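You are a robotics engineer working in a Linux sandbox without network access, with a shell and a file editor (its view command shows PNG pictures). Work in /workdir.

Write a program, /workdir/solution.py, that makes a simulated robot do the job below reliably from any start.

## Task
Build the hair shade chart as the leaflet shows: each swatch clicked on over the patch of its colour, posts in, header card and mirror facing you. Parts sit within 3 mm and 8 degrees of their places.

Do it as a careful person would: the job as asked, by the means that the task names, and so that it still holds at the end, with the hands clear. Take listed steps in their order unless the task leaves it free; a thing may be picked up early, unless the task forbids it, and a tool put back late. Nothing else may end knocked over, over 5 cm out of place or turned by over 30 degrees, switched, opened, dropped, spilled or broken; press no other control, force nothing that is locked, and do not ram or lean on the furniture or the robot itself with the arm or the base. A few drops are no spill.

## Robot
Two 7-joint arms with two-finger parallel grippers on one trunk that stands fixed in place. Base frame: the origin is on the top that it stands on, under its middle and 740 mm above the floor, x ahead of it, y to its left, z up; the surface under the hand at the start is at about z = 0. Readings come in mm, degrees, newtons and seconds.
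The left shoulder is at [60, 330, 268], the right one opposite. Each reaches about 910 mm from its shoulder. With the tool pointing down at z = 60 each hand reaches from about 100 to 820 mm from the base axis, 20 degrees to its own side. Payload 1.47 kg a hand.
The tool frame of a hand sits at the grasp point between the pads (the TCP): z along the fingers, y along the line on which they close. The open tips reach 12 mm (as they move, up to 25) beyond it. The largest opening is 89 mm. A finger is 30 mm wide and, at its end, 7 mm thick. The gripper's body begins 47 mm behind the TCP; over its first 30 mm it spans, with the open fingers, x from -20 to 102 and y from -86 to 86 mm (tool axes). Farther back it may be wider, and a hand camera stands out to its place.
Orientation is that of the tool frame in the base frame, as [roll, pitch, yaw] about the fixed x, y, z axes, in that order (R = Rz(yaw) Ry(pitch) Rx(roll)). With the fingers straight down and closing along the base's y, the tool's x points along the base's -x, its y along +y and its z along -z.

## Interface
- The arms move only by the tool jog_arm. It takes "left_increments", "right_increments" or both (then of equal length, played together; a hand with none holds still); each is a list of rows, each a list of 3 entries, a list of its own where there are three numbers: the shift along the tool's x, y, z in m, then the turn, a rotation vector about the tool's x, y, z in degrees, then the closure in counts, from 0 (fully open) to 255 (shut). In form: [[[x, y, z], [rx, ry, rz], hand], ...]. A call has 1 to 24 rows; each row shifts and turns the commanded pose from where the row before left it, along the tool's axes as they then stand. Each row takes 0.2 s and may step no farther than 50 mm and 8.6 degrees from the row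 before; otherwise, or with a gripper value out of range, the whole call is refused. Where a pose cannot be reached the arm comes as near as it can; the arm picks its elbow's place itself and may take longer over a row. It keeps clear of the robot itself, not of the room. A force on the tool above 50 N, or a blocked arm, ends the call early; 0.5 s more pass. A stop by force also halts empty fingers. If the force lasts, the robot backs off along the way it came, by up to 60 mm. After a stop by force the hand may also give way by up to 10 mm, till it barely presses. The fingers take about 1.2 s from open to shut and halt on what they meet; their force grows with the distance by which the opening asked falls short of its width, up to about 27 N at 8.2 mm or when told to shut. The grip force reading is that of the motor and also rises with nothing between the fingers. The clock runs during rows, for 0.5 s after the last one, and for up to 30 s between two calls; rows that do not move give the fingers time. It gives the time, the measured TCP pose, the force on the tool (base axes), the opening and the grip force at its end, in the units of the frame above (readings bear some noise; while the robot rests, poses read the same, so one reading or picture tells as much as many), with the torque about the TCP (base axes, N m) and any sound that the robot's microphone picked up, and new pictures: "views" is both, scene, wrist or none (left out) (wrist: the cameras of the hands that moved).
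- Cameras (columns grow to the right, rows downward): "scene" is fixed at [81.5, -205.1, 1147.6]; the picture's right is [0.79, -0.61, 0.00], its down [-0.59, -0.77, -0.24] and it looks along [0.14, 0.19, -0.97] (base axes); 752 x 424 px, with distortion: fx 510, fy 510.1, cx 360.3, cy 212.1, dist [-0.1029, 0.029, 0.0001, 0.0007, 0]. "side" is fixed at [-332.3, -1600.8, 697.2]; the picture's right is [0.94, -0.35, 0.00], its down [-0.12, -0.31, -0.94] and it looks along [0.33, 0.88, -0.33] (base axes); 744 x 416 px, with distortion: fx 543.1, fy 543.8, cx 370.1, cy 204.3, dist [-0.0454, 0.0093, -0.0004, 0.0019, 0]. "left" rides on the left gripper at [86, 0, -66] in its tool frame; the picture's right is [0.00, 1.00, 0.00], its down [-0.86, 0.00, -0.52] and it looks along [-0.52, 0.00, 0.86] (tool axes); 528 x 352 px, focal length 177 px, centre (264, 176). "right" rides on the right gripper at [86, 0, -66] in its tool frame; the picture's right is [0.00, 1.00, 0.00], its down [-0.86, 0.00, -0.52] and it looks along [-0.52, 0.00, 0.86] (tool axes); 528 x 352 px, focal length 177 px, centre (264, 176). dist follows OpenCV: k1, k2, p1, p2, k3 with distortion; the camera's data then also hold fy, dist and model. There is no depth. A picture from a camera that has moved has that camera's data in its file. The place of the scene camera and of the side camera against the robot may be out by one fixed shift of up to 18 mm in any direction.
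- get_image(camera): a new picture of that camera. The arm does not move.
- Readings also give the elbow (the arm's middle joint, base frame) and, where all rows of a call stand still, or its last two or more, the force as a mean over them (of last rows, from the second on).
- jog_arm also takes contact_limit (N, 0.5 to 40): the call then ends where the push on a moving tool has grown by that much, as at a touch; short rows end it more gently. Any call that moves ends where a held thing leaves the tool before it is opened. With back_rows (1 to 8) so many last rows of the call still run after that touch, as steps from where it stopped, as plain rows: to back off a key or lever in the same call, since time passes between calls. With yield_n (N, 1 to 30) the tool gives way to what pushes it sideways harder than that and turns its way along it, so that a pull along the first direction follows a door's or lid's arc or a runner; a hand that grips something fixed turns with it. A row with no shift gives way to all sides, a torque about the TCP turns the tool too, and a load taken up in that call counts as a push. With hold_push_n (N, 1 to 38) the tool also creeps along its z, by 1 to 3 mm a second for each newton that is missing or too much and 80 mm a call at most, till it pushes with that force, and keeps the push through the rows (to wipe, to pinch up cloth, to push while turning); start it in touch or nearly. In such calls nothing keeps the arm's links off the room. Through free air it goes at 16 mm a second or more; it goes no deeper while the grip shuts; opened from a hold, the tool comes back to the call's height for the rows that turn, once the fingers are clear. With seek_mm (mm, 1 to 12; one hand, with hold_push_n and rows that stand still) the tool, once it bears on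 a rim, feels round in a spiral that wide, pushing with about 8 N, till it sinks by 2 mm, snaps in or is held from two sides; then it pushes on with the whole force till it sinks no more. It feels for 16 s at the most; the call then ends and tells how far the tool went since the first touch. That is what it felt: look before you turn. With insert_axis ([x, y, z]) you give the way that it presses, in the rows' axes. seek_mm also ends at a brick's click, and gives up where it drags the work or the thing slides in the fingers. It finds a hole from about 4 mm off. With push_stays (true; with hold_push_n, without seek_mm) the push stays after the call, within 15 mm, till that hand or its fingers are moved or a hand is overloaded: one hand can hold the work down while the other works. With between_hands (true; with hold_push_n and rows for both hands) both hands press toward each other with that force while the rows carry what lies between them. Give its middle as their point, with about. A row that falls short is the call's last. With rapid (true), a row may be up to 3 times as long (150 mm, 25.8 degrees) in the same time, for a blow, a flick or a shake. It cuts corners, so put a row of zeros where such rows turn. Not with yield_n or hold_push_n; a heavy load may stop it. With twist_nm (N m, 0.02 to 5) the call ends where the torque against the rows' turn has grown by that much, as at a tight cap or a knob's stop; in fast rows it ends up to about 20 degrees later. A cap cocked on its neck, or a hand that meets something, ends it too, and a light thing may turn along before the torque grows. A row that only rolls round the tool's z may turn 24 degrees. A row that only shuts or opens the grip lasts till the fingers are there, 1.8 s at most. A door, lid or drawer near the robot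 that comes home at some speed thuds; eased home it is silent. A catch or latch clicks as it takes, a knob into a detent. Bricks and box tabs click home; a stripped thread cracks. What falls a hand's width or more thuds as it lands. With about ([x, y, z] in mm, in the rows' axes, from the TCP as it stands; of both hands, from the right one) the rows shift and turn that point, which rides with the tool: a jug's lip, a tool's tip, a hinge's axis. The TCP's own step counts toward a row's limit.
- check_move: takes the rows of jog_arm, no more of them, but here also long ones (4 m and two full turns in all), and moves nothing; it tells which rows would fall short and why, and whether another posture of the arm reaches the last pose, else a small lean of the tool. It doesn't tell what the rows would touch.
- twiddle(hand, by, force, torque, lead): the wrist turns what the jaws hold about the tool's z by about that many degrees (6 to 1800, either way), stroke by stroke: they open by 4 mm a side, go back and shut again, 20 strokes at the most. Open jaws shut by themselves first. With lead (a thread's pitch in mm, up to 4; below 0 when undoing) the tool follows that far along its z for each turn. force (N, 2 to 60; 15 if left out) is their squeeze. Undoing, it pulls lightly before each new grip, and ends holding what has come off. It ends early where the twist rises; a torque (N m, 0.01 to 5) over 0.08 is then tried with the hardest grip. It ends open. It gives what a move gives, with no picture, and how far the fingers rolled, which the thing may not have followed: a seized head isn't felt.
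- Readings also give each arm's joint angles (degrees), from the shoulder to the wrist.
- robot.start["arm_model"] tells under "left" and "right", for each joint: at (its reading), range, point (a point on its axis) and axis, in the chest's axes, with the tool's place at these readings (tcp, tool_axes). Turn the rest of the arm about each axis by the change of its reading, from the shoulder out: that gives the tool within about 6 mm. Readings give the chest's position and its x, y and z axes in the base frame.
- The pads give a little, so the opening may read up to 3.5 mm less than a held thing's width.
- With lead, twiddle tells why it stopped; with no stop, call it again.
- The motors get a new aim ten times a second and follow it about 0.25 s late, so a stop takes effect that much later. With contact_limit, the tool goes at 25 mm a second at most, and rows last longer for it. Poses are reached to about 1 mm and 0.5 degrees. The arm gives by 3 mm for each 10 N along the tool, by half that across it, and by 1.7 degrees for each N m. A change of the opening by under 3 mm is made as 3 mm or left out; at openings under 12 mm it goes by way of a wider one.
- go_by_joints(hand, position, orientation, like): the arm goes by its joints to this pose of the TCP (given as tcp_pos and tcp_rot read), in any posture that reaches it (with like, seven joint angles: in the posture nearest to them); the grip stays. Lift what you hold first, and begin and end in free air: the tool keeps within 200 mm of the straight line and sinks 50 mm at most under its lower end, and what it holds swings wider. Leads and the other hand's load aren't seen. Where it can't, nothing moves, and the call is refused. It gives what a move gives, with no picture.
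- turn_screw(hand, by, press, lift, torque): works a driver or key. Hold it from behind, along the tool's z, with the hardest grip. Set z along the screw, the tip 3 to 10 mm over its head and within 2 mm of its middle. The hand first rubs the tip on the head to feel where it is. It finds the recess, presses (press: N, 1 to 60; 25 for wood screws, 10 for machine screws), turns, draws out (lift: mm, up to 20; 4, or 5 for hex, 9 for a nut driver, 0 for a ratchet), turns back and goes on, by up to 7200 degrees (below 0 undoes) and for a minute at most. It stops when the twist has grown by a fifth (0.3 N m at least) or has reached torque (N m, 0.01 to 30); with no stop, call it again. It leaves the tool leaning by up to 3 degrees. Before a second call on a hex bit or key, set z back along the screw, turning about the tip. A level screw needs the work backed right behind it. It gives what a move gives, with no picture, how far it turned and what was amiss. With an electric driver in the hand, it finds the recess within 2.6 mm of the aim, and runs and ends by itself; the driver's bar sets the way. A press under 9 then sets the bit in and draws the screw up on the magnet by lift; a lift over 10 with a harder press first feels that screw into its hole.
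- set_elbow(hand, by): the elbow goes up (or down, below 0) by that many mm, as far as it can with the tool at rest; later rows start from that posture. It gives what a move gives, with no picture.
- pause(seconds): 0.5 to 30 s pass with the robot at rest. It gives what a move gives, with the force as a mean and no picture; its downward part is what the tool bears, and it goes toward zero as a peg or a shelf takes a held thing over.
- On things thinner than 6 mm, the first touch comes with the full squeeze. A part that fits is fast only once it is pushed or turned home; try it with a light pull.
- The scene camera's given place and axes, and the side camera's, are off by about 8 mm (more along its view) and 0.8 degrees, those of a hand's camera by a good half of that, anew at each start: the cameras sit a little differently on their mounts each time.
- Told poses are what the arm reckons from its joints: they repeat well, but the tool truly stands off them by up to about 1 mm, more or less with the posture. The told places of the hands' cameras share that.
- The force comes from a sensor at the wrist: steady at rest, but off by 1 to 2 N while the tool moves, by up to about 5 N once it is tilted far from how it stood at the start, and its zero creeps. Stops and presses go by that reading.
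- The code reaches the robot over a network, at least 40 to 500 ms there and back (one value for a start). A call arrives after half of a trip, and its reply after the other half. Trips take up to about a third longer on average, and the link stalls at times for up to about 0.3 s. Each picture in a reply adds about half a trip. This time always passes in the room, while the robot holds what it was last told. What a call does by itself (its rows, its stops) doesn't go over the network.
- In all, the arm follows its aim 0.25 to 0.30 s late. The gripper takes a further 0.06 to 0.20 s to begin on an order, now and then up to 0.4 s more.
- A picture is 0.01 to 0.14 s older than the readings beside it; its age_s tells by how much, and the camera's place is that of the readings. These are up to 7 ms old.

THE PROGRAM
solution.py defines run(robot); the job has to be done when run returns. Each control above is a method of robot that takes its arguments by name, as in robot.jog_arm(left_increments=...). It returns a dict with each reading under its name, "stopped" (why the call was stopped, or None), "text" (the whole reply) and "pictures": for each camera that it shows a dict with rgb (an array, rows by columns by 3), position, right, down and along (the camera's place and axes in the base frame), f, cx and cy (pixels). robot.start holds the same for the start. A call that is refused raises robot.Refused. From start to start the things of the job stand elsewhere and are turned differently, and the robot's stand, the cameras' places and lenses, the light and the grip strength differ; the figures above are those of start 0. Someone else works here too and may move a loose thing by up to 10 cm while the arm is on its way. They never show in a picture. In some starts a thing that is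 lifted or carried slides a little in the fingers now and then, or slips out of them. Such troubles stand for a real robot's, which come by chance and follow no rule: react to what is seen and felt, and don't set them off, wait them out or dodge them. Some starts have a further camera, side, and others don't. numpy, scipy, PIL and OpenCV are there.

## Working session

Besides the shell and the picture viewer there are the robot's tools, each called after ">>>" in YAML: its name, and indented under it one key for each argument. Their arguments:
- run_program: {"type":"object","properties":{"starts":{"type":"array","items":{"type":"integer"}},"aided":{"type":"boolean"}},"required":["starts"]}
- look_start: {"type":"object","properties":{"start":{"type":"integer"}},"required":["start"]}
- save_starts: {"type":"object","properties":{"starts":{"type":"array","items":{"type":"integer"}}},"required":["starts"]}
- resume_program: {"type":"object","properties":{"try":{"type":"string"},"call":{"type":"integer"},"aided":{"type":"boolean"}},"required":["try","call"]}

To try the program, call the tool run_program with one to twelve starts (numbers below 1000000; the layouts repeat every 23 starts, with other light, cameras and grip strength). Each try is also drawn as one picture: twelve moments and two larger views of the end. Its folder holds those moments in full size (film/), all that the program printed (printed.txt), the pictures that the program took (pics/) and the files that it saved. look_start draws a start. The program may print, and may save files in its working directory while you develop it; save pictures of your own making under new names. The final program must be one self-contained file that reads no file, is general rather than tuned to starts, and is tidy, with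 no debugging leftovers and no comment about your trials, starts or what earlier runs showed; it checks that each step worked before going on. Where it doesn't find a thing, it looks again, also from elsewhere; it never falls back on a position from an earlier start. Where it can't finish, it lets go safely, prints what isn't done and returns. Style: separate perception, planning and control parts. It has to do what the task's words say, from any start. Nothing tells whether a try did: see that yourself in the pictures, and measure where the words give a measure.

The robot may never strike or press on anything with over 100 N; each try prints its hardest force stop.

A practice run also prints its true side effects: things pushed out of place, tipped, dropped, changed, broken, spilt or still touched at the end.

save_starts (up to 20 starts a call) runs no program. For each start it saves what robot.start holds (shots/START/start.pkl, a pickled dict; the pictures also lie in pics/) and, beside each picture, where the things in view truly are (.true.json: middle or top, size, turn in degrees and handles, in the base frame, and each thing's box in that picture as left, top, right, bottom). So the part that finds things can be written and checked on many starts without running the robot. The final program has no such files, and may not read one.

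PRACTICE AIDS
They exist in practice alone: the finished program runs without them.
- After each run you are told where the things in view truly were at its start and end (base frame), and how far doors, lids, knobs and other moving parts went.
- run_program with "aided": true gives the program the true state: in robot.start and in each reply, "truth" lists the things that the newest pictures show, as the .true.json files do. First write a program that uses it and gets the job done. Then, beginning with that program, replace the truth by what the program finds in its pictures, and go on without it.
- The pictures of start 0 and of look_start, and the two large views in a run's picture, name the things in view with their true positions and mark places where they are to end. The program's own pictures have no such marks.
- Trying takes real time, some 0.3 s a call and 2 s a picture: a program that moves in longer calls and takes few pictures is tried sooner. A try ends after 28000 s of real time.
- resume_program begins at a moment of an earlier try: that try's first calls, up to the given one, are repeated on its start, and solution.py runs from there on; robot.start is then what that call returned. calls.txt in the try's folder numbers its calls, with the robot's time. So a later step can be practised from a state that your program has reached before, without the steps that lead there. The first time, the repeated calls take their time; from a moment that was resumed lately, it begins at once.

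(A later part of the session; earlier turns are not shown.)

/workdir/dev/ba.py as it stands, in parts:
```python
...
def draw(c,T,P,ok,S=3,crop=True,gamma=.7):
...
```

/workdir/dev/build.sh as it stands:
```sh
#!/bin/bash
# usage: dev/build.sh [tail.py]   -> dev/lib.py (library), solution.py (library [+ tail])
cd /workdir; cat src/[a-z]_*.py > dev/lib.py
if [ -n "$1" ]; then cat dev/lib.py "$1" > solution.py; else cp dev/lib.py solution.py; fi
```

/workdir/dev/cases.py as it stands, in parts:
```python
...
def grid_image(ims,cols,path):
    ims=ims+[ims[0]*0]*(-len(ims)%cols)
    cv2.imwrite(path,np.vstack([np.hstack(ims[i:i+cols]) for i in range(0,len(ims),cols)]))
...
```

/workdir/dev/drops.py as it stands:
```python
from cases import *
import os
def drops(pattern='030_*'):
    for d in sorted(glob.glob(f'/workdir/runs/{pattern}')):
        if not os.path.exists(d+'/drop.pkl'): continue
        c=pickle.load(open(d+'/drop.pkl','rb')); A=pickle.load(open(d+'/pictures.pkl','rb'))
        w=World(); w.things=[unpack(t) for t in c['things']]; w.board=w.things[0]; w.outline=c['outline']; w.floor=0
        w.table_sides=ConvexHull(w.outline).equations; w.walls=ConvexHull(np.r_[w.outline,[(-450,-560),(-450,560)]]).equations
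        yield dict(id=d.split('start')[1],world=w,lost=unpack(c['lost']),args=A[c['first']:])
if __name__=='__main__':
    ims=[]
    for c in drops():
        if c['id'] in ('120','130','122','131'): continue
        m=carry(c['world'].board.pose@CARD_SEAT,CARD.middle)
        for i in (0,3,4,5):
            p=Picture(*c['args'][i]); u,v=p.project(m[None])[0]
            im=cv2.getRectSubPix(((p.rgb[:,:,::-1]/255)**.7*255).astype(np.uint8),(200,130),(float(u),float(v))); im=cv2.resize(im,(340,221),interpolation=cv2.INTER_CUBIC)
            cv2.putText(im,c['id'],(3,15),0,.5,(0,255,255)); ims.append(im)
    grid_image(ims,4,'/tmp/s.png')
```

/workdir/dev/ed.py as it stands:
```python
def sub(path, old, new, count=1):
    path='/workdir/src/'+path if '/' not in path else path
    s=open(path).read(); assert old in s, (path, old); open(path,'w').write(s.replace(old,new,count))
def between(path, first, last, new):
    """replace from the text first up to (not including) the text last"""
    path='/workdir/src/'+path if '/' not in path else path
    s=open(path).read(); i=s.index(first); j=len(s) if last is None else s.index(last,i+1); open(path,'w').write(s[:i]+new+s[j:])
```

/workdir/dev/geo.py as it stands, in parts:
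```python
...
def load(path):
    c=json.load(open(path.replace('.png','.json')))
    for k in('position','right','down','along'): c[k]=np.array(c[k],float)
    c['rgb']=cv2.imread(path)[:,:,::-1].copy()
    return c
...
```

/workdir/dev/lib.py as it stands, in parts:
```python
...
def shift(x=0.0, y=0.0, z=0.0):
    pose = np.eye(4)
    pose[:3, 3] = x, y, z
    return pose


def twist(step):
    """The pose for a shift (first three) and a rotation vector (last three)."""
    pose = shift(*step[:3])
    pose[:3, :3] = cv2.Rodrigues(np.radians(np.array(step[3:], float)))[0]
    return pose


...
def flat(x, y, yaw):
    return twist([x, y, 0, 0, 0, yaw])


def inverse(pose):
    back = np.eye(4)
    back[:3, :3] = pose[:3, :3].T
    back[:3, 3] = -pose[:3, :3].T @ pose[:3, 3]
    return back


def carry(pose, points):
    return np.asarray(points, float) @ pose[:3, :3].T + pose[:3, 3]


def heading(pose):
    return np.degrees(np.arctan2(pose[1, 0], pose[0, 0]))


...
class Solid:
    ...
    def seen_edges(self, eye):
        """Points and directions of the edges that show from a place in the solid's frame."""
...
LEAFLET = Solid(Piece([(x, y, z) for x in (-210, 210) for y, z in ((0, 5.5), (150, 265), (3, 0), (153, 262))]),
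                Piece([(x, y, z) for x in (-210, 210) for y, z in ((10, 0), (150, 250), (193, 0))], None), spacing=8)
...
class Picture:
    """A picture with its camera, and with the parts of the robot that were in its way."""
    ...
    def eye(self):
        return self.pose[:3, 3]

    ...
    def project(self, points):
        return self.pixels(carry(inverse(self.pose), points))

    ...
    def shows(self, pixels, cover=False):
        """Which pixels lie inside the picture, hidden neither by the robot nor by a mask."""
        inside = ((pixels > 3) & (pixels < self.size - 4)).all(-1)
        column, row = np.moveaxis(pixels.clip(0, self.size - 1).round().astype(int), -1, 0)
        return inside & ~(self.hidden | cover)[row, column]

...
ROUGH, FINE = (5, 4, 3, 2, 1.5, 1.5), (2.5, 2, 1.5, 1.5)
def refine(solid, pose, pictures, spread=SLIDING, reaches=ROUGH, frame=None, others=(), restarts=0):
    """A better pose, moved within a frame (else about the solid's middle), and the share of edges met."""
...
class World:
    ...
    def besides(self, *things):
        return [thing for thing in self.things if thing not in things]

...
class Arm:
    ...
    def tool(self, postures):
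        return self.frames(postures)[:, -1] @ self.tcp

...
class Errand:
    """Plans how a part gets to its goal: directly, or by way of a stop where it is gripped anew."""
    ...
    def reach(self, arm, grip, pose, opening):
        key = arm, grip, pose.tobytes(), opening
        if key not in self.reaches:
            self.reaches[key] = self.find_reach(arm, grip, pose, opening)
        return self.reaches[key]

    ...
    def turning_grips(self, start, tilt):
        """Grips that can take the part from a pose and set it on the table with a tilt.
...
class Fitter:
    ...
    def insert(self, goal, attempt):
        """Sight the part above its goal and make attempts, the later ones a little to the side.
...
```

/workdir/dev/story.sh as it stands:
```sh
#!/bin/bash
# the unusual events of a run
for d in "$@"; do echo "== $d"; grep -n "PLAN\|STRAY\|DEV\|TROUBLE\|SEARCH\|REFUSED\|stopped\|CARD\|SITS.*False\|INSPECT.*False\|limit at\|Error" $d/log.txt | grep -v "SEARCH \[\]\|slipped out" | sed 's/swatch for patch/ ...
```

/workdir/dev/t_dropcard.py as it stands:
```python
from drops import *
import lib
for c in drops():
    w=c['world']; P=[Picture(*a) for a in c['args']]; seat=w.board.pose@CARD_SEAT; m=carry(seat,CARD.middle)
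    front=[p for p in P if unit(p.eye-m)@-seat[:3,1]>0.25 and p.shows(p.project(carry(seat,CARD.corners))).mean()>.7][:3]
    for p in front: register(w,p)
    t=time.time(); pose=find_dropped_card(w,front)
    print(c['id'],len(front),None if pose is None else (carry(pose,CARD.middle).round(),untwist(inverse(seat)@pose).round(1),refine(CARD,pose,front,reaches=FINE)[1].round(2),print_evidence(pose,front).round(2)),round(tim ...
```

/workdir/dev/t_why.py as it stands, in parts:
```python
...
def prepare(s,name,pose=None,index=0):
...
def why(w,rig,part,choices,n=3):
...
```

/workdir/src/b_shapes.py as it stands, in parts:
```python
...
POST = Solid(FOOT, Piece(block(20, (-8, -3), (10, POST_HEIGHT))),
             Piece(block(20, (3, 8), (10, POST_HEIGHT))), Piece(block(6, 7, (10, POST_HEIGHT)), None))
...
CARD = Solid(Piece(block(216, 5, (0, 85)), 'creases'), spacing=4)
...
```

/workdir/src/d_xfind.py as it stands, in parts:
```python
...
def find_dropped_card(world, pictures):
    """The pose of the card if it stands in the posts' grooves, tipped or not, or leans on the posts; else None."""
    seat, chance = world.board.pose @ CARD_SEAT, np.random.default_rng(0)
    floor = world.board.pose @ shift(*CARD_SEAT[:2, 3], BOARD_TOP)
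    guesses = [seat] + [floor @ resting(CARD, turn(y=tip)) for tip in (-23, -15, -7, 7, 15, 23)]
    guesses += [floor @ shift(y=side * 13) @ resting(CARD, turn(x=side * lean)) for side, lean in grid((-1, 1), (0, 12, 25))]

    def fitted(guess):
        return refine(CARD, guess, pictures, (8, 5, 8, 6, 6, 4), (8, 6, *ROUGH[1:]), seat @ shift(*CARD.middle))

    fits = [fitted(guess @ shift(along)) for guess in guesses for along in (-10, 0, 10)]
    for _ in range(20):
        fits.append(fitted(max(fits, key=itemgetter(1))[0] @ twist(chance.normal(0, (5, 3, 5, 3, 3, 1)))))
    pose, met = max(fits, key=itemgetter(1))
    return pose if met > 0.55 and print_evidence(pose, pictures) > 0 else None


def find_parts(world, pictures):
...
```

```bash
cd /workdir && python3 - <<'EOF'
import sys; sys.path.insert(0,'dev')
from ed import *
sub('d_xfind.py','''    fits = [fitted(guess @ shift(along)) for guess in guesses for along in (-10, 0, 10)]
    for _ in range(20):
        fits.append(fitted(max(fits, key=itemgetter(1))[0] @ twist(chance.normal(0, (5, 3, 5, 3, 3, 1)))))
    pose, met = max(fits, key=itemgetter(1))
''','''    fits = [fitted(guess @ shift(along)) for guess in guesses for along in (-10, 0, 10)]
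    for _ in range(20):
        fits.append(fitted(max(fits, key=itemgetter(1))[0] @ twist(chance.normal(0, (5, 3, 5, 3, 3, 1)))))
    pose, met = max(fits, key=itemgetter(1))
    if refine(CARD, seat, pictures, (2, 2, 2, 1, 1, 2), ROUGH[1:], seat, posts)[1] > max(met - 0.15, 0.6):
        pose = seat
''')
sub('d_xfind.py','''    guesses = [seat] + [floor''','''    posts = [thing for thing in world.things if thing.solid is POST]
    guesses = [seat] + [floor''')
sub('d_xfind.py','''(8, 6, *ROUGH[1:]), seat @ shift(*CARD.middle))''','''(8, 6, *ROUGH[1:]), seat @ shift(*CARD.middle), posts)''')
EOF
dev/build.sh dev/tail_log.py; python3 dev/t_dropcard.py
cat > dev/t_tg.py <<'EOF'
from t_why import *
for s,n,pose in ((17,'purple',None),(12,'brown',flat(124.8,395.4,159)),(20,'purple',None)):
    w,rig,part,goals=prepare(s,n,pose)
    e=Errand(rig.planner,part)
    G=e.turning_grips(part.pose,np.eye(4))
    print(s,n,len(G))
    for g in G[:12]:
        print('  ',g.tool[:3,3].round(1),g.tool[:3,2].round(2),g.width,g.opening,round(g.cost,1),[ (r.cost if r else None) for r in [e.reach(a,g,part.pose,g.opening) for a in rig.planner.arms]])
    why(w,rig,part,G,2)
EOF
python3 dev/t_tg.py
```

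```text
120 3 (array([443., 108.,  84.]), array([0., 0., 0., 0., 0., 0.]), np.float64(0.57), np.float64(0.3)) 2.7
121 3 (array([438., -10., 104.]), array([-17.8,   4.5,  24.5,   4.3,  25.2,  -1.3]), np.float64(0.89), np.float64(0.39)) 2.5
122 3 (array([387.,  -5., 102.]), array([ 13.6,   0.5,  21.9,   1.2, -24.5,   0.3]), np.float64(0.88), np.float64(0.34)) 2.4
123 2 (array([436.,  81., 107.]), array([ 27.3,   4.2,  28. ,   6.3, -26. ,   1.9]), np.float64(0.87), np.float64(0.45)) 1.7
124 3 (array([387., 141.,  73.]), array([ -5.3,   2.3, -10.2,   0.9,   6.3,  -0.1]), np.float64(0.89), np.float64(0.42)) 1.9
126 3 None 2.5
127 3 None 2.4
128 3 (array([442.,  87., 103.]), array([-15.4,   8.8,  23. ,   6.5,  25.2,   0.1]), np.float64(0.78), np.float64(0.25)) 1.9
129 2 None 1.6
130 3 (array([436.,  90.,  84.]), array([0., 0., 0., 0., 0., 0.]), np.float64(0.83), np.float64(0.31)) 2.4
131 3 (array([442.,  -6., 103.]), array([-21.7,   8. ,  23.3,   4.8,  25. ,  -0.8]), np.float64(0.84), np.float64(0.46)) 2.3
17 purple 2
   [ -0.  -24.8  33.7] [ 0.    0.42 -0.91] 26 41.0 46.2 [np.float64(7.393650019957619), None]
   [ -0.  -24.8  33.7] [ 0.    0.42 -0.91] 26 34.0 49.7 [np.float64(9.741773247086712), None]
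    left tool z [ 0.    0.42 -0.91] elbow -35 [17.3  6.1  5.3  5.6  6.9] {'trunk': 11.3} slack 62.0 room 109.0
    left tool z [ 0.    0.42 -0.91] elbow 70 [17.3  6.1  5.3  5.6  6.9] {'trunk': 11.3} slack 41.0 room 109.0
12 brown 8
   [ -0.  -18.7  34.9] [ 0.    0.42 -0.91] 26 41.0 38.5 [None, None]
   [ -0.  -18.7  34.9] [ 0.    0.42 -0.91] 26 34.0 42.0 [None, None]
   [ -0.  -22.1  32.1] [ 0.    0.54 -0.84] 26 41.0 43.5 [None, None]
   [ -0.  -22.1  32.1] [ 0.    0.54 -0.84] 26 34.0 47.0 [None, None]
   [ -0.  -24.3  33.3] [ 0.    0.71 -0.71] 26 41.0 71.1 [None, None]
   [ -0.  -24.3  33.3] [ 0.    0.71 -0.71] 26 34.0 74.6 [None, None]
   [ -0.  -25.2  33.2] [ 0.    0.83 -0.56] 26 41.0 77.5 [None, None]
   [ -0.  -25.2  33.2] [ 0.    0.83 -0.56] 26 34.0 81.0 [None, None]
20 purple 12
   [ -0.  -12.   30.5] [ 0.    0.26 -0.97] 26 41.0 16.1 [np.float64(6.460954892510912), None]
   [ -0.  -12.   30.5] [ 0.    0.26 -0.97] 26 34.0 19.6 [np.float64(3.470331988461595), None]
   [ -0.  -17.4  32.2] [ 0.    0.42 -0.91] 26 41.0 27.9 [np.float64(1.8963385611706371), None]
   [ -0.  -17.4  32.2] [ 0.    0.42 -0.91] 26 41.0 27.9 [np.float64(14.409494329058706), None]
   [ -0.  -17.4  32.2] [ 0.    0.42 -0.91] 26 34.0 31.4 [0.0, None]
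   [ -0.  -17.4  32.2] [ 0.    0.42 -0.91] 26 34.0 31.4 [np.float64(14.409494329058706), None]
   [ -0.  -12.   38.9] [ 0.  0. -1.] 26 41.0 31.7 [np.float64(7.57463555152097), None]
   [18.1  0.  33.6] [-0.42  0.   -0.91] 26 41.0 31.9 [np.float64(7.280834331826867), np.float64(11.93422330061314)]
   [18.1 -0.  33.6] [-0.42  0.   -0.91] 26 41.0 31.9 [np.float64(7.280834419377015), np.float64(11.932527956257843)]
   [ -0.  -14.7  31.6] [ 0.    0.54 -0.84] 26 34.0 32.2 [None, None]
   [ -0.  -14.7  31.6] [ 0.    0.54 -0.84] 26 34.0 32.2 [None, None]
   [19.3 -0.  34.8] [-0.26  0.   -0.97] 26 41.0 32.5 [np.float64(5.9796470232166), np.float64(12.156836526982403)]
    left tool z [ 0.    0.42 -0.91] elbow 35 [36.9 20.8 20.  13.8  9.3] {} slack 66.0 room 52.0
    left tool z [ 0.    0.42 -0.91] elbow 70 [36.9 20.8 20.  13.8  9.3] {} slack 61.0 room 52.0
```

```bash
cd /workdir && python3 - <<'EOF'
import sys; sys.path.insert(0,'dev')
from ed import *
sub('d_xfind.py','''(8, 6, *ROUGH[1:]), seat @ shift(*CARD.middle), posts)''','''(8, 6, *ROUGH[1:]), seat @ shift(*CARD.middle))''')
sub('d_xfind.py','''    posts = [thing for thing in world.things if thing.solid is POST]
    guesses = [seat] + [floor''','''    guesses = [seat] + [floor''')
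sub('d_xfind.py','''    if refine(CARD, seat, pictures''','''    posts = [thing for thing in world.things if thing.solid is POST]
    if refine(CARD, seat, pictures''')
EOF
dev/build.sh dev/tail_log.py; python3 dev/t_dropcard.py | cut -c1-120; time python3 dev/t_mover.py 3 5
```

```text
120 3 (array([443., 108.,  84.]), array([0., 0., 0., 0., 0., 0.]), np.float64(0.57), np.float64(0.3)) 3.1
121 3 (array([438., -10., 104.]), array([-17.8,   4.8,  24.3,   4.2,  25.1,  -1.5]), np.float64(0.88), np.float64(0.39))
122 3 (array([387.,  -6., 102.]), array([ 14.2,   1. ,  21.5,   0.9, -24.6,   0. ]), np.float64(0.89), np.float64(0.35))
123 2 (array([438.,  81., 106.]), array([ 28. ,   5.8,  26.6,   5.7, -26.5,   1. ]), np.float64(0.9), np.float64(0.45)) 
124 3 (array([387., 141.,  74.]), array([-4.7,  1.2, -9.5,  0.6,  6. , -0.4]), np.float64(0.89), np.float64(0.41)) 2.7
126 3 None 3.3
127 3 (array([374., 145.,  61.]), array([ -6. , -11.6, -23. ,   1. ,   0.3,   0.3]), np.float64(0.77), np.float64(0.26))
128 3 (array([439.,  88., 102.]), array([-15.3,   2.2,  21.6,   0.9,  24.3,  -0.5]), np.float64(0.81), np.float64(0.25))
129 2 None 2.1
130 3 (array([436.,  90.,  84.]), array([0., 0., 0., 0., 0., 0.]), np.float64(0.83), np.float64(0.31)) 2.8
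131 3 (array([439.,  -7., 103.]), array([-21.2,   2. ,  22.6,   0.8,  25.1,   0.2]), np.float64(0.87), np.float64(0.47))
2 gold 0 [  31. -197.] -61 ['drag18', 'ok5']
3 brown 0 [162. 447.] -7 ['drag15', 'ok7']
3 brown 2 [102. 513.] 12 ['NONE']
4 black 0 [387. -66.] 84 ['drag3', 'ok1']
Still running in the background as job /tmp/bash_jobs.1000/ba42344f2d96 (pid 9764).
```

```bash
cd /workdir && cat > dev/t_leaf.py <<'EOF'
from drops import *
import lib
for d in sys.argv[1:]:
    c=next(drops(d)); w=c['world']; A=pickle.load(open(f'runs/{d}/pictures.pkl','rb'))
    leaf=[t for t in w.things if t.solid is LEAFLET][0]
    print(leaf.pose[:2,3],heading(leaf.pose))
    for i,a in enumerate(A):
        p=Picture(*a)
        pts,_=LEAFLET.seen_edges(carry(inverse(leaf.pose),p.eye)); n=p.shows(p.project(carry(leaf.pose,pts))).sum()
        if n>=12:
            pose,met=refine(LEAFLET,leaf.pose,[p],(8,8,8,1,1,2) if p.side is None else (3,3,0,0,0,1),ROUGH[1:],others=w.besides(leaf))
            print(i,p.side,p.eye.round(),n,len(pts),round(met,2),end=' | ')
EOF
python3 dev/t_leaf.py 030_start120; grep -n "picture\|PLAN" runs/030_start120/log.txt | cut -c1-110 | head -50
```

```text
[463.85  32.33] -131.74769093952185
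0 left [359. 413. 396.] 52 139 0.83 | 1 right [376. -26. 402.] 150 174 0.56 | 2 None [ 348.  119. 1126.] 116 176 0.95 | 3 left [499. 299. 421.] 67 138 0.93 | 4 left [ 199. -151.  420.] 88 142 0.65 | 5 left [650. 450. 421.] 62 141 0.82 | 6 left [ 50.  -1. 420.] 57 141 1.0 | 7 left [ 500. -150.  421.] 117 135 0.89 | 9 right [202. 301. 421.] 52 176 0.67 | 10 left [ 200. -299.  421.] 54 110 1.0 | 11 right [ 51. 152. 420.] 73 176 0.95 | 12 left [498. 264. 209.] 42 150 1.0 | 13 left [374.  56. 209.] 25 174 1.0 | 14 left [256. 268. 209.] 108 176 0.89 | 15 right [240. 196. 212.] 76 176 1.0 | 16 right [405. 253. 248.] 55 176 1.0 | 19 right [497. 200. 209.] 52 174 1.0 | 20 right [495. 198. 251.] 62 174 1.0 | 22 left [498. 118. 168.] 29 174 1.0 | 23 left [498. 117. 216.] 47 174 1.0 | 25 right [309. 231. 125.] 81 176 0.53 | 26 right [307. 230. 125.] 84 176 0.53 | 27 left [586. 283. 206.] 92 141 1.0 | 28 right [309. 229. 169.] 92 176 0.88 | 29 left [702. 562. 217.] 56 141 0.94 | 30 left [421.  40. 168.] 22 174 1.0 | 31 left [421.  40. 168.] 22 174 1.0 | 32 right [220. -83. 212.] 81 141 0.99 | 33 left [426.  35. 211.] 30 174 1.0 | 37 right [269.  96. 212.] 39 176 1.0 | 39 left [692. 363. 237.] 20 142 0.9 | 43 right [310. 462. 241.] 23 139 1.0 | 46 left [ 19. -88. 216.] 29 141 1.0 | 47 left [225. 240. 168.] 19 176 0.0 | 48 left [225. 240. 168.] 19 176 0.0 | 49 right [155. -19. 212.] 80 142 0.9 | 50 left [234. 232. 229.] 20 176 0.0 | 51 left [233. -79. 216.] 52 142 1.0 | 52 left [590. 252. 215.] 30 142 0.97 | 54 left [591. 253. 219.] 23 142 1.0 | 55 left [ 244. -277.  163.] 61 144 0.95 | 56 left [279. 116. 162.] 105 176 0.8 | 57 right [ 367. -151.  185.] 70 174 1.0 | 58 left [277. 116. 161.] 105 176 0.81 | 59 right [ 367. -151.  185.] 70 174 1.0 | 60 left [277. 116. 162.] 105 176 0.77 |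 61 right [ 367. -151.  185.] 70 174 1.0 | 62 left [278. 116. 162.] 105 176 0.8 | 63 right [ 367. -151.  185.] 70 174 1.0 | 64 left [279. 116. 162.] 105 176 0.79 | 65 right [ 367. -151.  185.] 70 174 1.0 | 66 left [278. 117. 162.] 104 176 0.75 | 67 right [ 367. -151.  185.] 70 174 1.0 | 68 left [ 171. -200.  240.] 76 142 0.99 | 69 right [ 376. -135.  288.] 43 174 1.0 | 70 right [ 389. -280.  356.] 76 111 0.93 | 71 left [ 239. -277.  171.] 65 144 0.97 | 72 left [272. 122. 169.] 106 176 0.25 | 73 right [ 366. -151.  183.] 70 174 0.53 | 74 left [273. 121. 179.] 107 176 0.25 | 75 left [761. 373. 216.] 35 142 0.43 | 76 left [528. 254. 241.] 80 174 0.31 | 77 right [446. -57. 246.] 62 174 0.47 | 78 right [300. 190. 246.] 100 176 0.23 | 79 right [239. 225. 282.] 161 176 0.44 | 80 left [650. 226. 274.] 114 142 0.28 | 81 right [ 445. -127.  281.] 80 174 0.43 | 82 left [347. 306. 425.] 48 176 0.42 | 83 left [206.  -2. 425.] 29 174 0.03 | 84 left [657. 447. 425.] 63 142 0.35 | 85 left [ 195. -305.  425.] 53 117 0.38 | 86 left [348. 606. 425.] 36 141 0.62 | 87 left [-108. -149.  425.] 40 141 0.19 | 88 left [656.  -2. 425.] 96 131 0.45 | 89 right [200. 299. 428.] 44 176 0.32 | 90 right [-100.  149.  428.] 12 142 0.0 | 91 left [ 502. -156.  425.] 127 134 0.32 | 4:  #4 picture 3 left [499.3 299.4 420.9]
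8:  #8 picture 4 left [ 199.2 -150.9  420.5]
10:  #10 picture 5 left [649.5 450.3 420.6]
13:  #13 picture 6 left [ 49.5  -0.7 420.3]
15:  #15 picture 7 left [ 499.6 -150.5  421.2]
17:  #17 picture 8 left [649.3 599.7 420.7]
21:  #21 picture 9 right [201.6 300.6 420.6]
25:  #25 picture 10 left [ 200.3 -299.4  421. ]
28:  #28 picture 11 right [ 50.8 151.5 420.1]
38:  #31 picture 12 left [497.9 264.1 208.8]
40:  #33 picture 13 left [374.1  56.5 209. ]
42:  #35 picture 14 left [256.1 267.7 208.8]
45:  #38 picture 15 right [239.8 196.  212.4]
47:  #40 picture 16 right [405.4 252.5 247.7]
49:  #42 picture 17 right [446.3  80.1 212.5]
53:PLAN swatch for patch 1 [-84.  110.9   0. ] h109.0 t0.0 right grip 26 lean 27 27  cost 8.0 = g5.4 p1.4 q0.0
58:  #47 picture 18 right [-116.9   99.   251.2]
66:  #54 picture 19 right [496.6 199.8 209.4]
75:  #61 picture 20 right [494.5 198.5 250.6]
80:PLAN swatch for patch 2 [454.  351.4   0. ] h-135.9 t0.0 left grip 26 lean 0 0  cost 1.0 = g0.0 p0.0 q0.0 -
87:  #68 picture 21 left [518.2 281.1 216.8]
94:  #74 picture 22 left [497.6 117.8 168.3]
102:  #80 picture 23 left [498.5 117.3 216.5]
107:PLAN swatch for patch 3 [ 96.6 230.6   0. ] h20.3 t0.0 right grip 26 lean 28 28  cost 6.8 = g5.4 p0.0 q0.0
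114:  #87 picture 24 right [139.8 119.7 168. ]
122:  #94 picture 25 right [308.6 230.8 125. ]
129:  #99 picture 26 right [307.4 229.6 125.1]
130:  #100 picture 27 left [586.3 282.7 205.8]
139:  #106 picture 28 right [309.3 229.3 169.4]
144:PLAN swatch for patch 4 [610.7 542.    0. ] h-76.4 t0.0 left grip 26 lean 0 0  cost 1.5 = g0.0 p0.0 q0.0 -
149:  #111 picture 29 left [701.8 561.8 216.7]
157:  #118 picture 30 left [420.8  40.4 167.6]
164:  #123 picture 31 left [420.8  40.4 167.6]
165:  #124 picture 32 right [219.9 -83.2 211.7]
174:  #130 picture 33 left [425.8  34.8 210.5]
179:PLAN swatch for patch 5 [100.3 -18.7   0. ] h122.4 t0.0 left grip 26 lean 14 14  cost 6.4 = g1.6 p0.9 q3.1
185:  #136 picture 34 left [ 41.2 -54.5 237.7]
193:  #143 picture 35 left [452.8 237.2 192.7]
199:  #147 picture 36 left [452.8 237.  192.7]
200:  #148 picture 37 right [269.4  96.4 211.6]
209:  #154 picture 38 left [452.8 238.2 235.9]
214:PLAN swatch for patch 6 [625.9 345.4   0. ] h-74.1 t0.0 left grip 26 lean 15 14  cost 21.2 = g1.6 p11.5 q6
217:  #157 picture 39 left [691.8 362.9 237.4]
225:  #164 picture 40 left [414.6 199.2 192.5]
233:  #170 picture 41 left [414.  200.5 237.8]
238:PLAN swatch for patch 7 [210.2 471.1   0. ] h95.1 t0.0 left grip 26 lean 28 28  cost 7.6 = g5.4 p1.6 q0.0 
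241:  #173 picture 42 left [332.2 480.2 162.2]
251:PLAN swatch for patch 7 [271.4 413.1   0.1] h140.1 t0.0 right grip 26 lean 14 14  cost 3.5 = g1.6 p0.0 q0.
256:  #186 picture 43 right [310.2 462.1 240.5]
263:  #192 picture 44 right [284.4 255.1 195.4]
```

```bash
cd /workdir && ls runs/030_start120; grep -n "picture 7[0-5] " runs/030_start120/log.txt; sed -n '/picture 68 /,/picture 76 /p' runs/030_start120/log.txt | cut -c1-200; cat runs/030_start120/printed.txt; cat /tmp/bash_jobs.1000/ba42344f2d96/stdout | tail -n +12
```

```text
calls.txt
drop.pkl
film
film.png
log.txt
pics
pictures.pkl
printed.txt
solution.py
worlds.pkl
430:  #309 picture 70 right [ 389.1 -280.4  355.7]
440:  #314 picture 71 left [ 239.4 -276.7  170.7]
451:  #323 picture 72 left [272.3 122.2 169.2]
452:  #324 picture 73 right [ 366.  -151.2  183.3]
460:  #329 picture 74 left [273.3 120.8 179.1]
468:  #333 picture 75 left [760.8 373.5 215.9]
  #304 picture 68 left [ 170.5 -200.5  240. ]
  #305 672s go l [ 59.9  76.5 629.7] F [ 0.6 -0.3 -0.8] T [-0.03, 0.08, -0.03] w 88.3    
  #306 674s go r [ 332.1 -214.6  217. ] F [-0.1 -0.6 -0.7] T [0.08, -0.04, 0.0] w 88.3    
  #307 picture 69 right [ 376.  -134.6  287.5]
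  #308 678s go r [ 341.5 -203.9  285.2] F [ 0.1 -0.5 -0.9] T [0.07, -0.02, 0.01] w 88.3    
  #309 picture 70 right [ 389.1 -280.4  355.7]
   board offset [-1.9 -1.3  0.   0.  -0.   0.1]
   board offset [-0.  0.  0.  0.  0.  0.]
   board offset [ 0.1  0.7 -0.1  0.  -0.  -0. ]
STRAY post [ 347.5 -200.8    0. ] h125.7 t0.0 [0.0, 0.0, 1.0] 0.82 TRUE-EST [ 0.5 -1.2  0. ] 0.3
PLAN post [ 347.5 -200.8    0. ] h125.7 t0.0 left grip 20 lean 28 28  cost 17.6 = g11.4 p0.0 q4.6 -> [364.2  29.    6. ] h45.0 t0.0
  #310 693s jo l [ 59.9  76.5 629.6] F [ 0.7 -0.3 -0.8] T [-0.03, 0.1, -0.04] w 29.5    
  #311 695s go r [ 288.4 -307.5  401.4] F [ 0.1 -0.4 -0.9] T [0.05, -0.02, -0.01] w 88.3    
  #312 696s go r [ 309.2 -374.6  629.9] F [-0.1 -0.2 -0.6] T [0.03, -0.05, 0.01] w 88.3    
  #313 699s go l [ 334.8 -210.3  153.7] F [ 0.4 -0.1 -0.4] T [0.02, 0.02, 0.03] w 29.5    
  #314 picture 71 left [ 239.4 -276.7  170.7]
     fit [-1.4  1.5  0.   0.   0.   0.9] 0.83
     fit [1.6 1.5 0.  0.  0.  0.7] 0.65
  #315 701s jo l [ 334.1 -212.5  153.7] F [ 0.1 -0.3 -0.1] T [0.03, 0.0, 0.04] w 29.5    
  #316 704s jo l [ 334.1 -212.8   93.5] F [ 0.2 -0.3 -0.7] T [0.06, -0.01, 0.04] w 29.5 {'contact_limit': 5.0}   
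  #317 706s jo l [ 334.2 -212.7   93.3] F [ 0.2 -0.4 -0.8] T [0.08, 0.0, 0.05] w 19.9    
  #318 708s jo l [ 334.5 -212.6  145.7] F [ 0.3 -0.8 -1. ] T [0.13, 0.01, 0.08] w 19.9    
  #319 713s go l [353.3  40.  151.5] F [ 0.5 -0.4 -1.1] T [0.01, 0.03, 0.02] w 19.9    
  #320 714s jo l [353.3  39.8 151.5] F [ 0.8 -0.6 -1.1] T [0.03, 0.08, 0.01] w 19.9    
  #321 716s go r [ 309.4 -286.4  629.9] F [ 0.2 -0.3 -0.6] T [0.06, -0.03, 0.03] w 88.3    
  #322 719s go r [363.9 -38.3 197. ] F [ 0.5 -0.7 -1.4] T [0.27, 0.01, 0.08] w 88.3    
  #323 picture 72 left [272.3 122.2 169.2]
  #324 picture 73 right [ 366.  -151.2  183.3]
   board offset [-0.3 -0.5 -0.2 -0.  -0.   0. ]
   board offset [-0.1  0.4 -0.   0.  -0.  -0. ]
   in hand 2 [ 1.6 -0.1  1.  -0.1 -1.1 -0. ] 0.73 TRUE-EST [-0.2 -1.  -1.1] -0.0
  #325 723s jo l [354.1  38.8 119.6] F [ 0.2 -0.7 -0.7] T [0.05, 0.02, 0.02] w 19.9 {'contact_limit': 5.0}   
  #326 725s jo l [354.3  38.8 102.4] F [ 0.3 -0.2  2.6] T [-0.06, -0.04, 0.01] w 19.9 {'contact_limit': 8}   
  #327 726s jo l [353.7  39.3  99.9] F [ 0.6  0.  -0.5] T [-0.03, 0.07, -0.01] w 28.1    
  #328 728s jo l [354.1  39.1 160.1] F [ 0.3 -0.4 -1.1] T [0.0, 0.0, 0.03] w 28.1    
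  #329 picture 74 left [273.3 120.8 179.1]
   board offset [-0.5 -0.6 -0.2 -0.  -0.   0. ]
     fit [-1.5  0.5 -0.   0.1  0.5 -0.7] 0.51
SITS post True
PLAN header card [685.7 316.6   4.3] h-134.9 t3.0 left grip 5 lean 3 0  cost 1.6 = g0.0 p0.0 q0.0 -> [443.4 108.2  41.5] h-135.0 t0.0
  #330 730s jo l [354.   39.1 159.5] F [ 0.4 -0.1 -0.6] T [-0.01, 0.03, 0.01] w 31.9    
  #331 733s go l [453.3 314.  394.8] F [ 1.   0.3 -1.1] T [-0.04, 0.14, 0.03] w 31.9    
  #332 735s go l [691.2 311.1 146.3] F [ 0.4  0.4 -0.7] T [-0.05, 0.06, 0.04] w 31.9    
  #333 picture 75 left [760.8 373.5 215.9]
     fit [ 0.  0.  0.  0. -0.  0.] 0.0
  #334 737s jo l [691.3 311.1 146.8] F [ 0.7 -0.2 -1. ] T [0.04, 0.12, 0.03] w 31.9    
  #335 740s jo l [689.3 313.   84.4] F [ 0.7 -0.1 -0.6] T [0.01, 0.11, 0.04] w 31.9 {'contact_limit': 5.0}   
  #336 742s jo l [689.9 311.6  85.3] F [ 2.9 -1.6 -0.6] T [-0.18, -0.04, 0.04] w 4.8    
  #337 745s jo l [688.6 313.2 189.9] F [ 0.8  0.1 -1.1] T [-0.02, 0.14, 0.03] w 4.8    
  #338 748s go l [444.2 108.2 227.6] F [ 0.5  0.2 -0.8] T [-0.03, 0.09, 0.03] w 4.8  [-10.   0.  10.  -0.   1.   0.  -1.]  
  #339 749s jo l [444.2 108.1 227.5] F [ 0.7  0.  -0.7] T [0.0, 0.11, 0.02] w 4.8    
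DEV DROP header card [444.1 108.2 146.7] h-134.8 t0.1
  #340 750s jo l [443.5 107.8 227.6] F [ 0.7  0.1 -0.6] T [-0.02, 0.11, 0.03] w 13.9    
  #341 752s jo l [443.5 107.8 227.6] F [ 0.5  0.1 -0.6] T [-0.02, 0.08, 0.03] w 13.9    
  #342 754s jo l [443.5 107.8 227.6] F [ 0.6  0.3 -0.7] T [-0.04, 0.09, 0.02] w 0.0    
  #343 755s jo l [443.5 107.8 227.5] F [ 0.7  0.1 -0.8] T [-0.02, 0.11, 0.02] w 16.1    
  #344 756s jo l [443.7 108.3 287.2] F [ 0.6  0.1 -0.8] T [0.0, 0.1, 0.03] w 16.1    
  #345 759s jo l [443.8 108.3 287.5] F [ 0.4 -0.2 -0.9] T [0.03, 0.07, 0.02] w 88.8    
  #346 760s go l [471.5 156.7 210.5] F [ 0.8  0.3 -0.9] T [-0.08, 0.15, -0.01] w 88.8    
  #347 picture 76 left [528.3 253.5 240.5]
Not done: DEV STOP.
2 gold 0 [  31. -197.] -61 ['drag18', 'ok5']
3 brown 0 [162. 447.] -7 ['drag15', 'ok7']
3 brown 2 [102. 513.] 12 ['NONE']
4 black 0 [387. -66.] 84 ['drag3', 'ok1']
```

```bash
cd /workdir && W=170 dev/story.sh runs/030_start120; sed -n '/picture 6[5-7] /,/picture 68 /p' runs/030_start120/log.txt | tail -22 | cut -c1-160; tail -5 runs/030_start120/calls.txt; ls runs/030_start120/film; cat > /tmp/v.py <<'EOF'
import sys; sys.path.insert(0,'/workdir/dev')
from drops import *
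c=next(drops('030_start120')); w=c['world']; A=pickle.load(open('runs/030_start120/pictures.pkl','rb'))
leaf=[t for t in w.things if t.solid is LEAFLET]
ims=[cv2.resize(draw(Picture(*A[i]),leaf,2),(528,352),interpolation=cv2.INTER_AREA) for i in (67,71,72,73)]
grid_image(ims,2,'/tmp/s.png')
EOF
python3 /tmp/v.py
```

```text
== runs/030_start120
33:CARD [685.7 316.6   4.3] h-134.9 t3.0
238:PLAN sw 7 [210.2 471.1   0. ] h95.1 t0.0 left grip 26 lean 28 28  c7.6 -> [271.4 413.1   0.1] h140.1 t0.0
251:PLAN sw 7 [271.4 413.1   0.1] h140.1 t0.0 right grip 26 lean 14 14  c3.5 -> [328.8 211.4  18. ] h-135.0 t0.0
413:TROUBLE the post did not go into its place
422:SEARCH ['post']
434:STRAY post [ 347.5 -200.8    0. ] h125.7 t0.0 [0.0, 0.0, 1.0] 0.82 TRUE-EST [ 0.5 -1.2  0. ] 0.3
464:PLAN header card [685.7 316.6   4.3] h-134.9 t3.0 left grip 5 lean 3 0  c1.6 -> [443.4 108.2  41.5] h-135.0 t0.0
476:DEV DROP header card [444.1 108.2 146.7] h-134.8 t0.1
544:TROUBLE DEV STOP
  #288 638s jo l [359.3  34.  144.5] F [-0.2 -0.3 -0.5] T [-0.04, -0.04, 0.02] w 20.4 {'contact_limit': 8}  row 3: the force on the tool changed by as much as w
  #289 640s jo l [358.9  34.3 144.5] F [ 0.2 -0.5  1.4] T [-0.09, -0.12, 0.02] w 20.4    
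  #290 picture 66 left [278.4 116.8 161.9]
  #291 picture 67 right [ 367.3 -151.1  184.8]
   board offset [-0.6 -1.2 -0.1 -0.   0.  -0.1]
   board offset [-0.1  0.3 -0.1  0.  -0.   0. ]
   in hand 2 [ 1.4  0.2 -0.8 -0.2  0.1  0.9] 0.45 TRUE-EST [ -0.5  -6.9 -40.8] -1.8
  #292 643s jo l [359.   34.7 144.4] F [0.2 0.1 0.3] T [0.01, -0.01, 0.01] w 20.4 {'contact_limit': 5.0}  row 1: the force on the tool changed by as much as was
  #293 644s jo l [359.4  34.3 144.4] F [-0.2 -0.2 -0.3] T [-0.06, -0.05, 0.02] w 19.9 {'contact_limit': 8}  row 3: the force on the tool changed by as much as w
TROUBLE the post did not go into its place
  #294 646s jo l [357.8  34.3 144.5] F [ 0.  -0.5 -1.1] T [-0.03, -0.04, 0.03] w 19.9    
  #295 650s go l [447.5 261.4 395.8] F [-0.1 -0.2 -0.7] T [0.01, 0.01, 0.01] w 19.9    
  #296 653s go r [ 279.3 -202.7  629.9] F [ 0.3 -0.4 -0.7] T [0.11, -0.01, 0.06] w 88.3    
  #297 656s go l [ 306.3 -154.2  198.1] F [ 0.1 -0.3 -1.1] T [0.09, -0.03, 0.04] w 19.9    
  #298 658s go l [ 334.8 -205.5  137.7] F [-0.3 -0.2 -1.1] T [0.06, -0.07, 0.01] w 19.9    
  #299 660s jo l [ 334.7 -205.8  127.2] F [-0.6  0.1 -0.6] T [0.07, -0.09, 0.0] w 19.9 {'contact_limit': 3}  row 1: the force on the tool changed by as much as 
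  #300 662s jo l [ 334.7 -206.   127.2] F [-0.2 -0.1 -0.8] T [0.04, -0.07, 0.01] w 28.1    
  #301 663s jo l [ 334.7 -205.5  187.1] F [ 0.2 -0.4 -0.5] T [0.07, 0.0, 0.04] w 28.1    
SEARCH ['post']
  #302 665s jo l [ 335.2 -205.9  187.1] F [ 0.1 -0.2 -0.7] T [0.05, -0.02, 0.03] w 88.3    
  #303 667s go l [ 284.1 -200.9  210.4] F [ 0.  -0.5 -0.6] T [0.05, -0.04, 0.03] w 88.3    
  #304 picture 68 left [ 170.5 -200.5  240. ]
399 875.2 s go_by_joints
400 877.6 s go_by_joints
401 879.3 s go_by_joints
402 881.4 s go_by_joints
403 881.9 s get_image
00_0s.png
01_24s.png
02_75s.png
03_109s.png
04_158s.png
05_196s.png
06_279s.png
07_348s.png
08_497s.png
09_616s.png
10_815s.png
11_882s.pngTraceback (most recent call last):
  File "/tmp/v.py", line 5, in <module>
    ims=[cv2.resize(draw(Picture(*A[i]),leaf,2),(528,352),interpolation=cv2.INTER_AREA) for i in (67,71,72,73)]
                    ~~~~^^^^^^^^^^^^^^^^^^^^^^^
  File "/workdir/dev/tlib.py", line 25, in draw
    for solid,pose in things:
        ^^^^^^^^^^
TypeError: cannot unpack non-iterable Thing object
```

View /tmp/s.png

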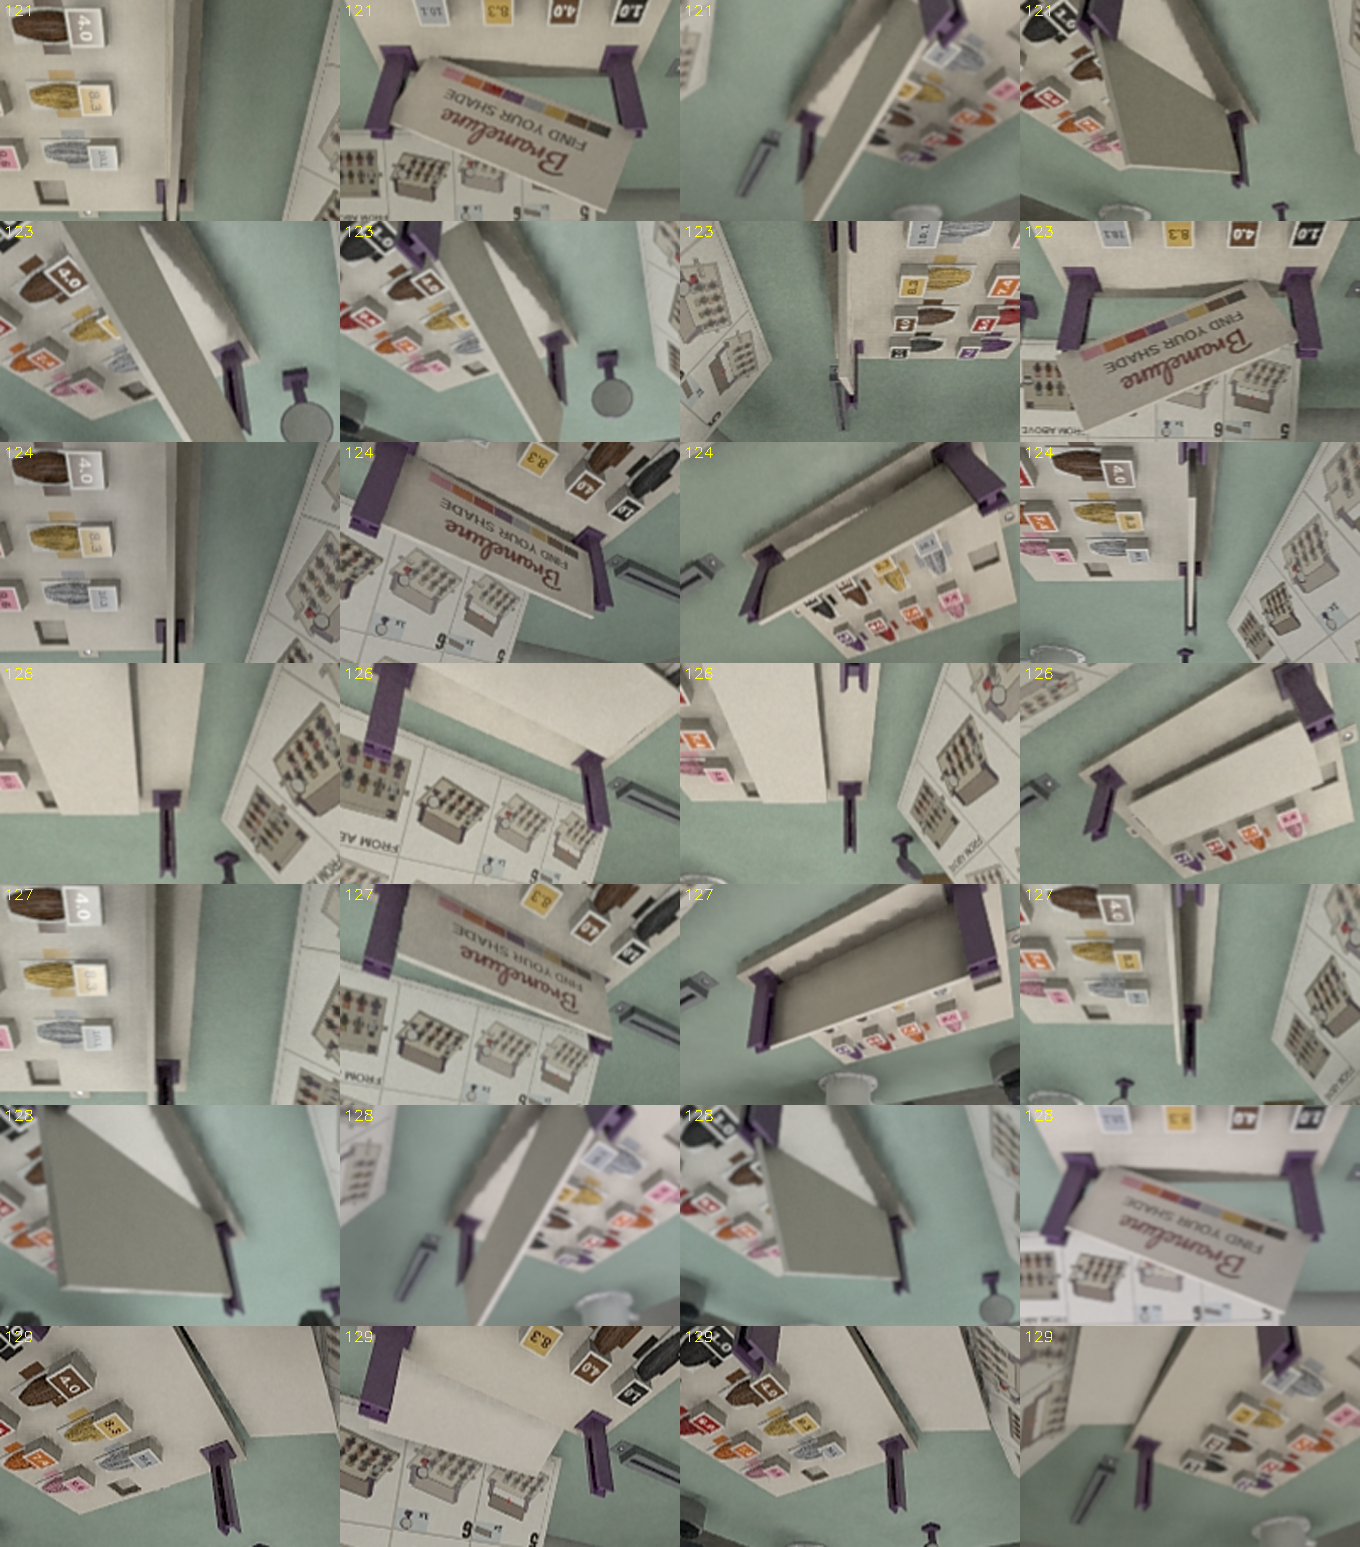

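```bash
cd /workdir && sed -i 's/leaf=\[t for t in w.things if t.solid is LEAFLET\]/leaf=[(t.solid,t.pose) for t in w.things if t.solid is LEAFLET]/' /tmp/v.py && python3 /tmp/v.py
```

```text
(no output)
```

View /tmp/s.png

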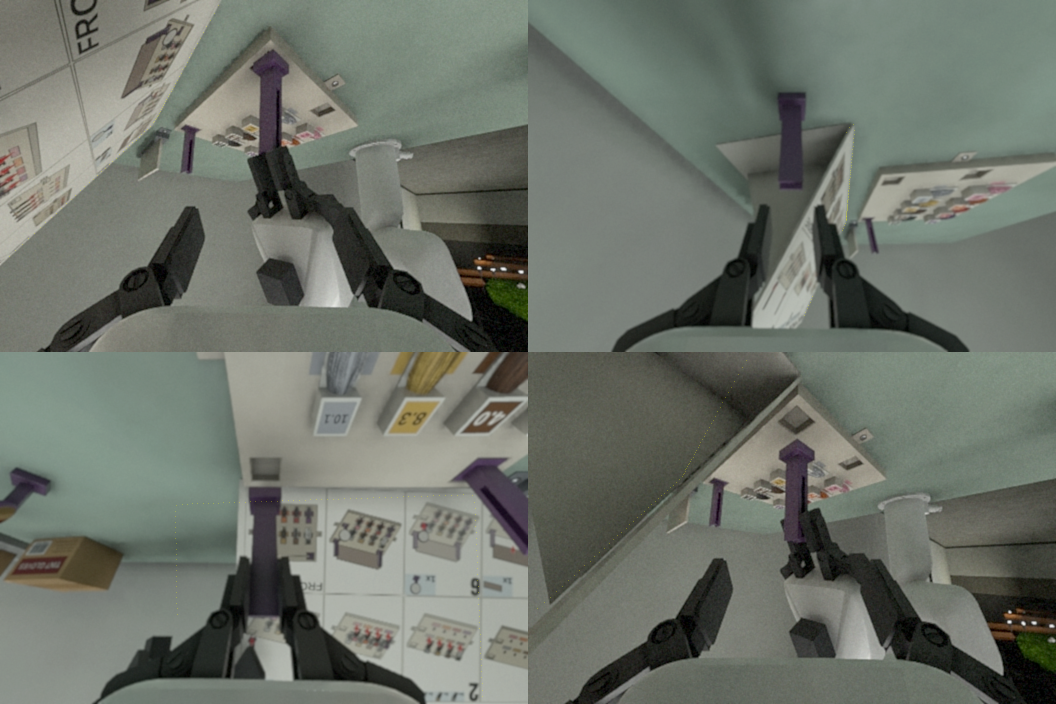

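```bash
cat /tmp/bash_jobs.1000/ba42344f2d96/stdout | tail -n +12; ps aux | grep t_mover | head
```

```text
2 gold 0 [  31. -197.] -61 ['drag18', 'ok5']
3 brown 0 [162. 447.] -7 ['drag15', 'ok7']
3 brown 2 [102. 513.] 12 ['NONE']
4 black 0 [387. -66.] 84 ['drag3', 'ok1']
5 red 0 [627. 345.] -74 ['stop8', 'ok3']
5 orange 0 [210. 472.] 95 ['stop10', 'ok7']
6 silver 0 [160. 360.] 12 ['drag23', 'ok3']
7 gold 0 [ 539. -520.] -122 ['drag10', 'ok1']
8 pink 0 [ 187. -335.] 85 ['stop3', 'ok1']
9 red 0 [217. 300.] -142 ['drag3', 'ok3']
10 silver 0 [298. 208.] -110 ['drag1', 'ok2']
10 orange 0 [428. 469.] 7 ['drag7', 'ok2']
11 brown 0 [ 82. 434.] 171 ['drag18', 'ok19']
11 brown 1 [  8. 398.] 143 ['NONE']
12 black 0 [ 11. -94.] 22 ['stop3', 'ok7']
12 brown 0 [209. 373.] 133 ['stop12', 'ok3']
12 silver 0 [ 40. 457.] -20 ['drag21', 'ok7']
15 silver 0 [409. 418.] -13 ['drag5', 'ok2']
17 purple 0 [ 143. -313.] 104 ['drag25', 'ok8']
agent    10213  0.0  0.0   4320  2656 ?        S    07:50   0:00 grep t_mover
```

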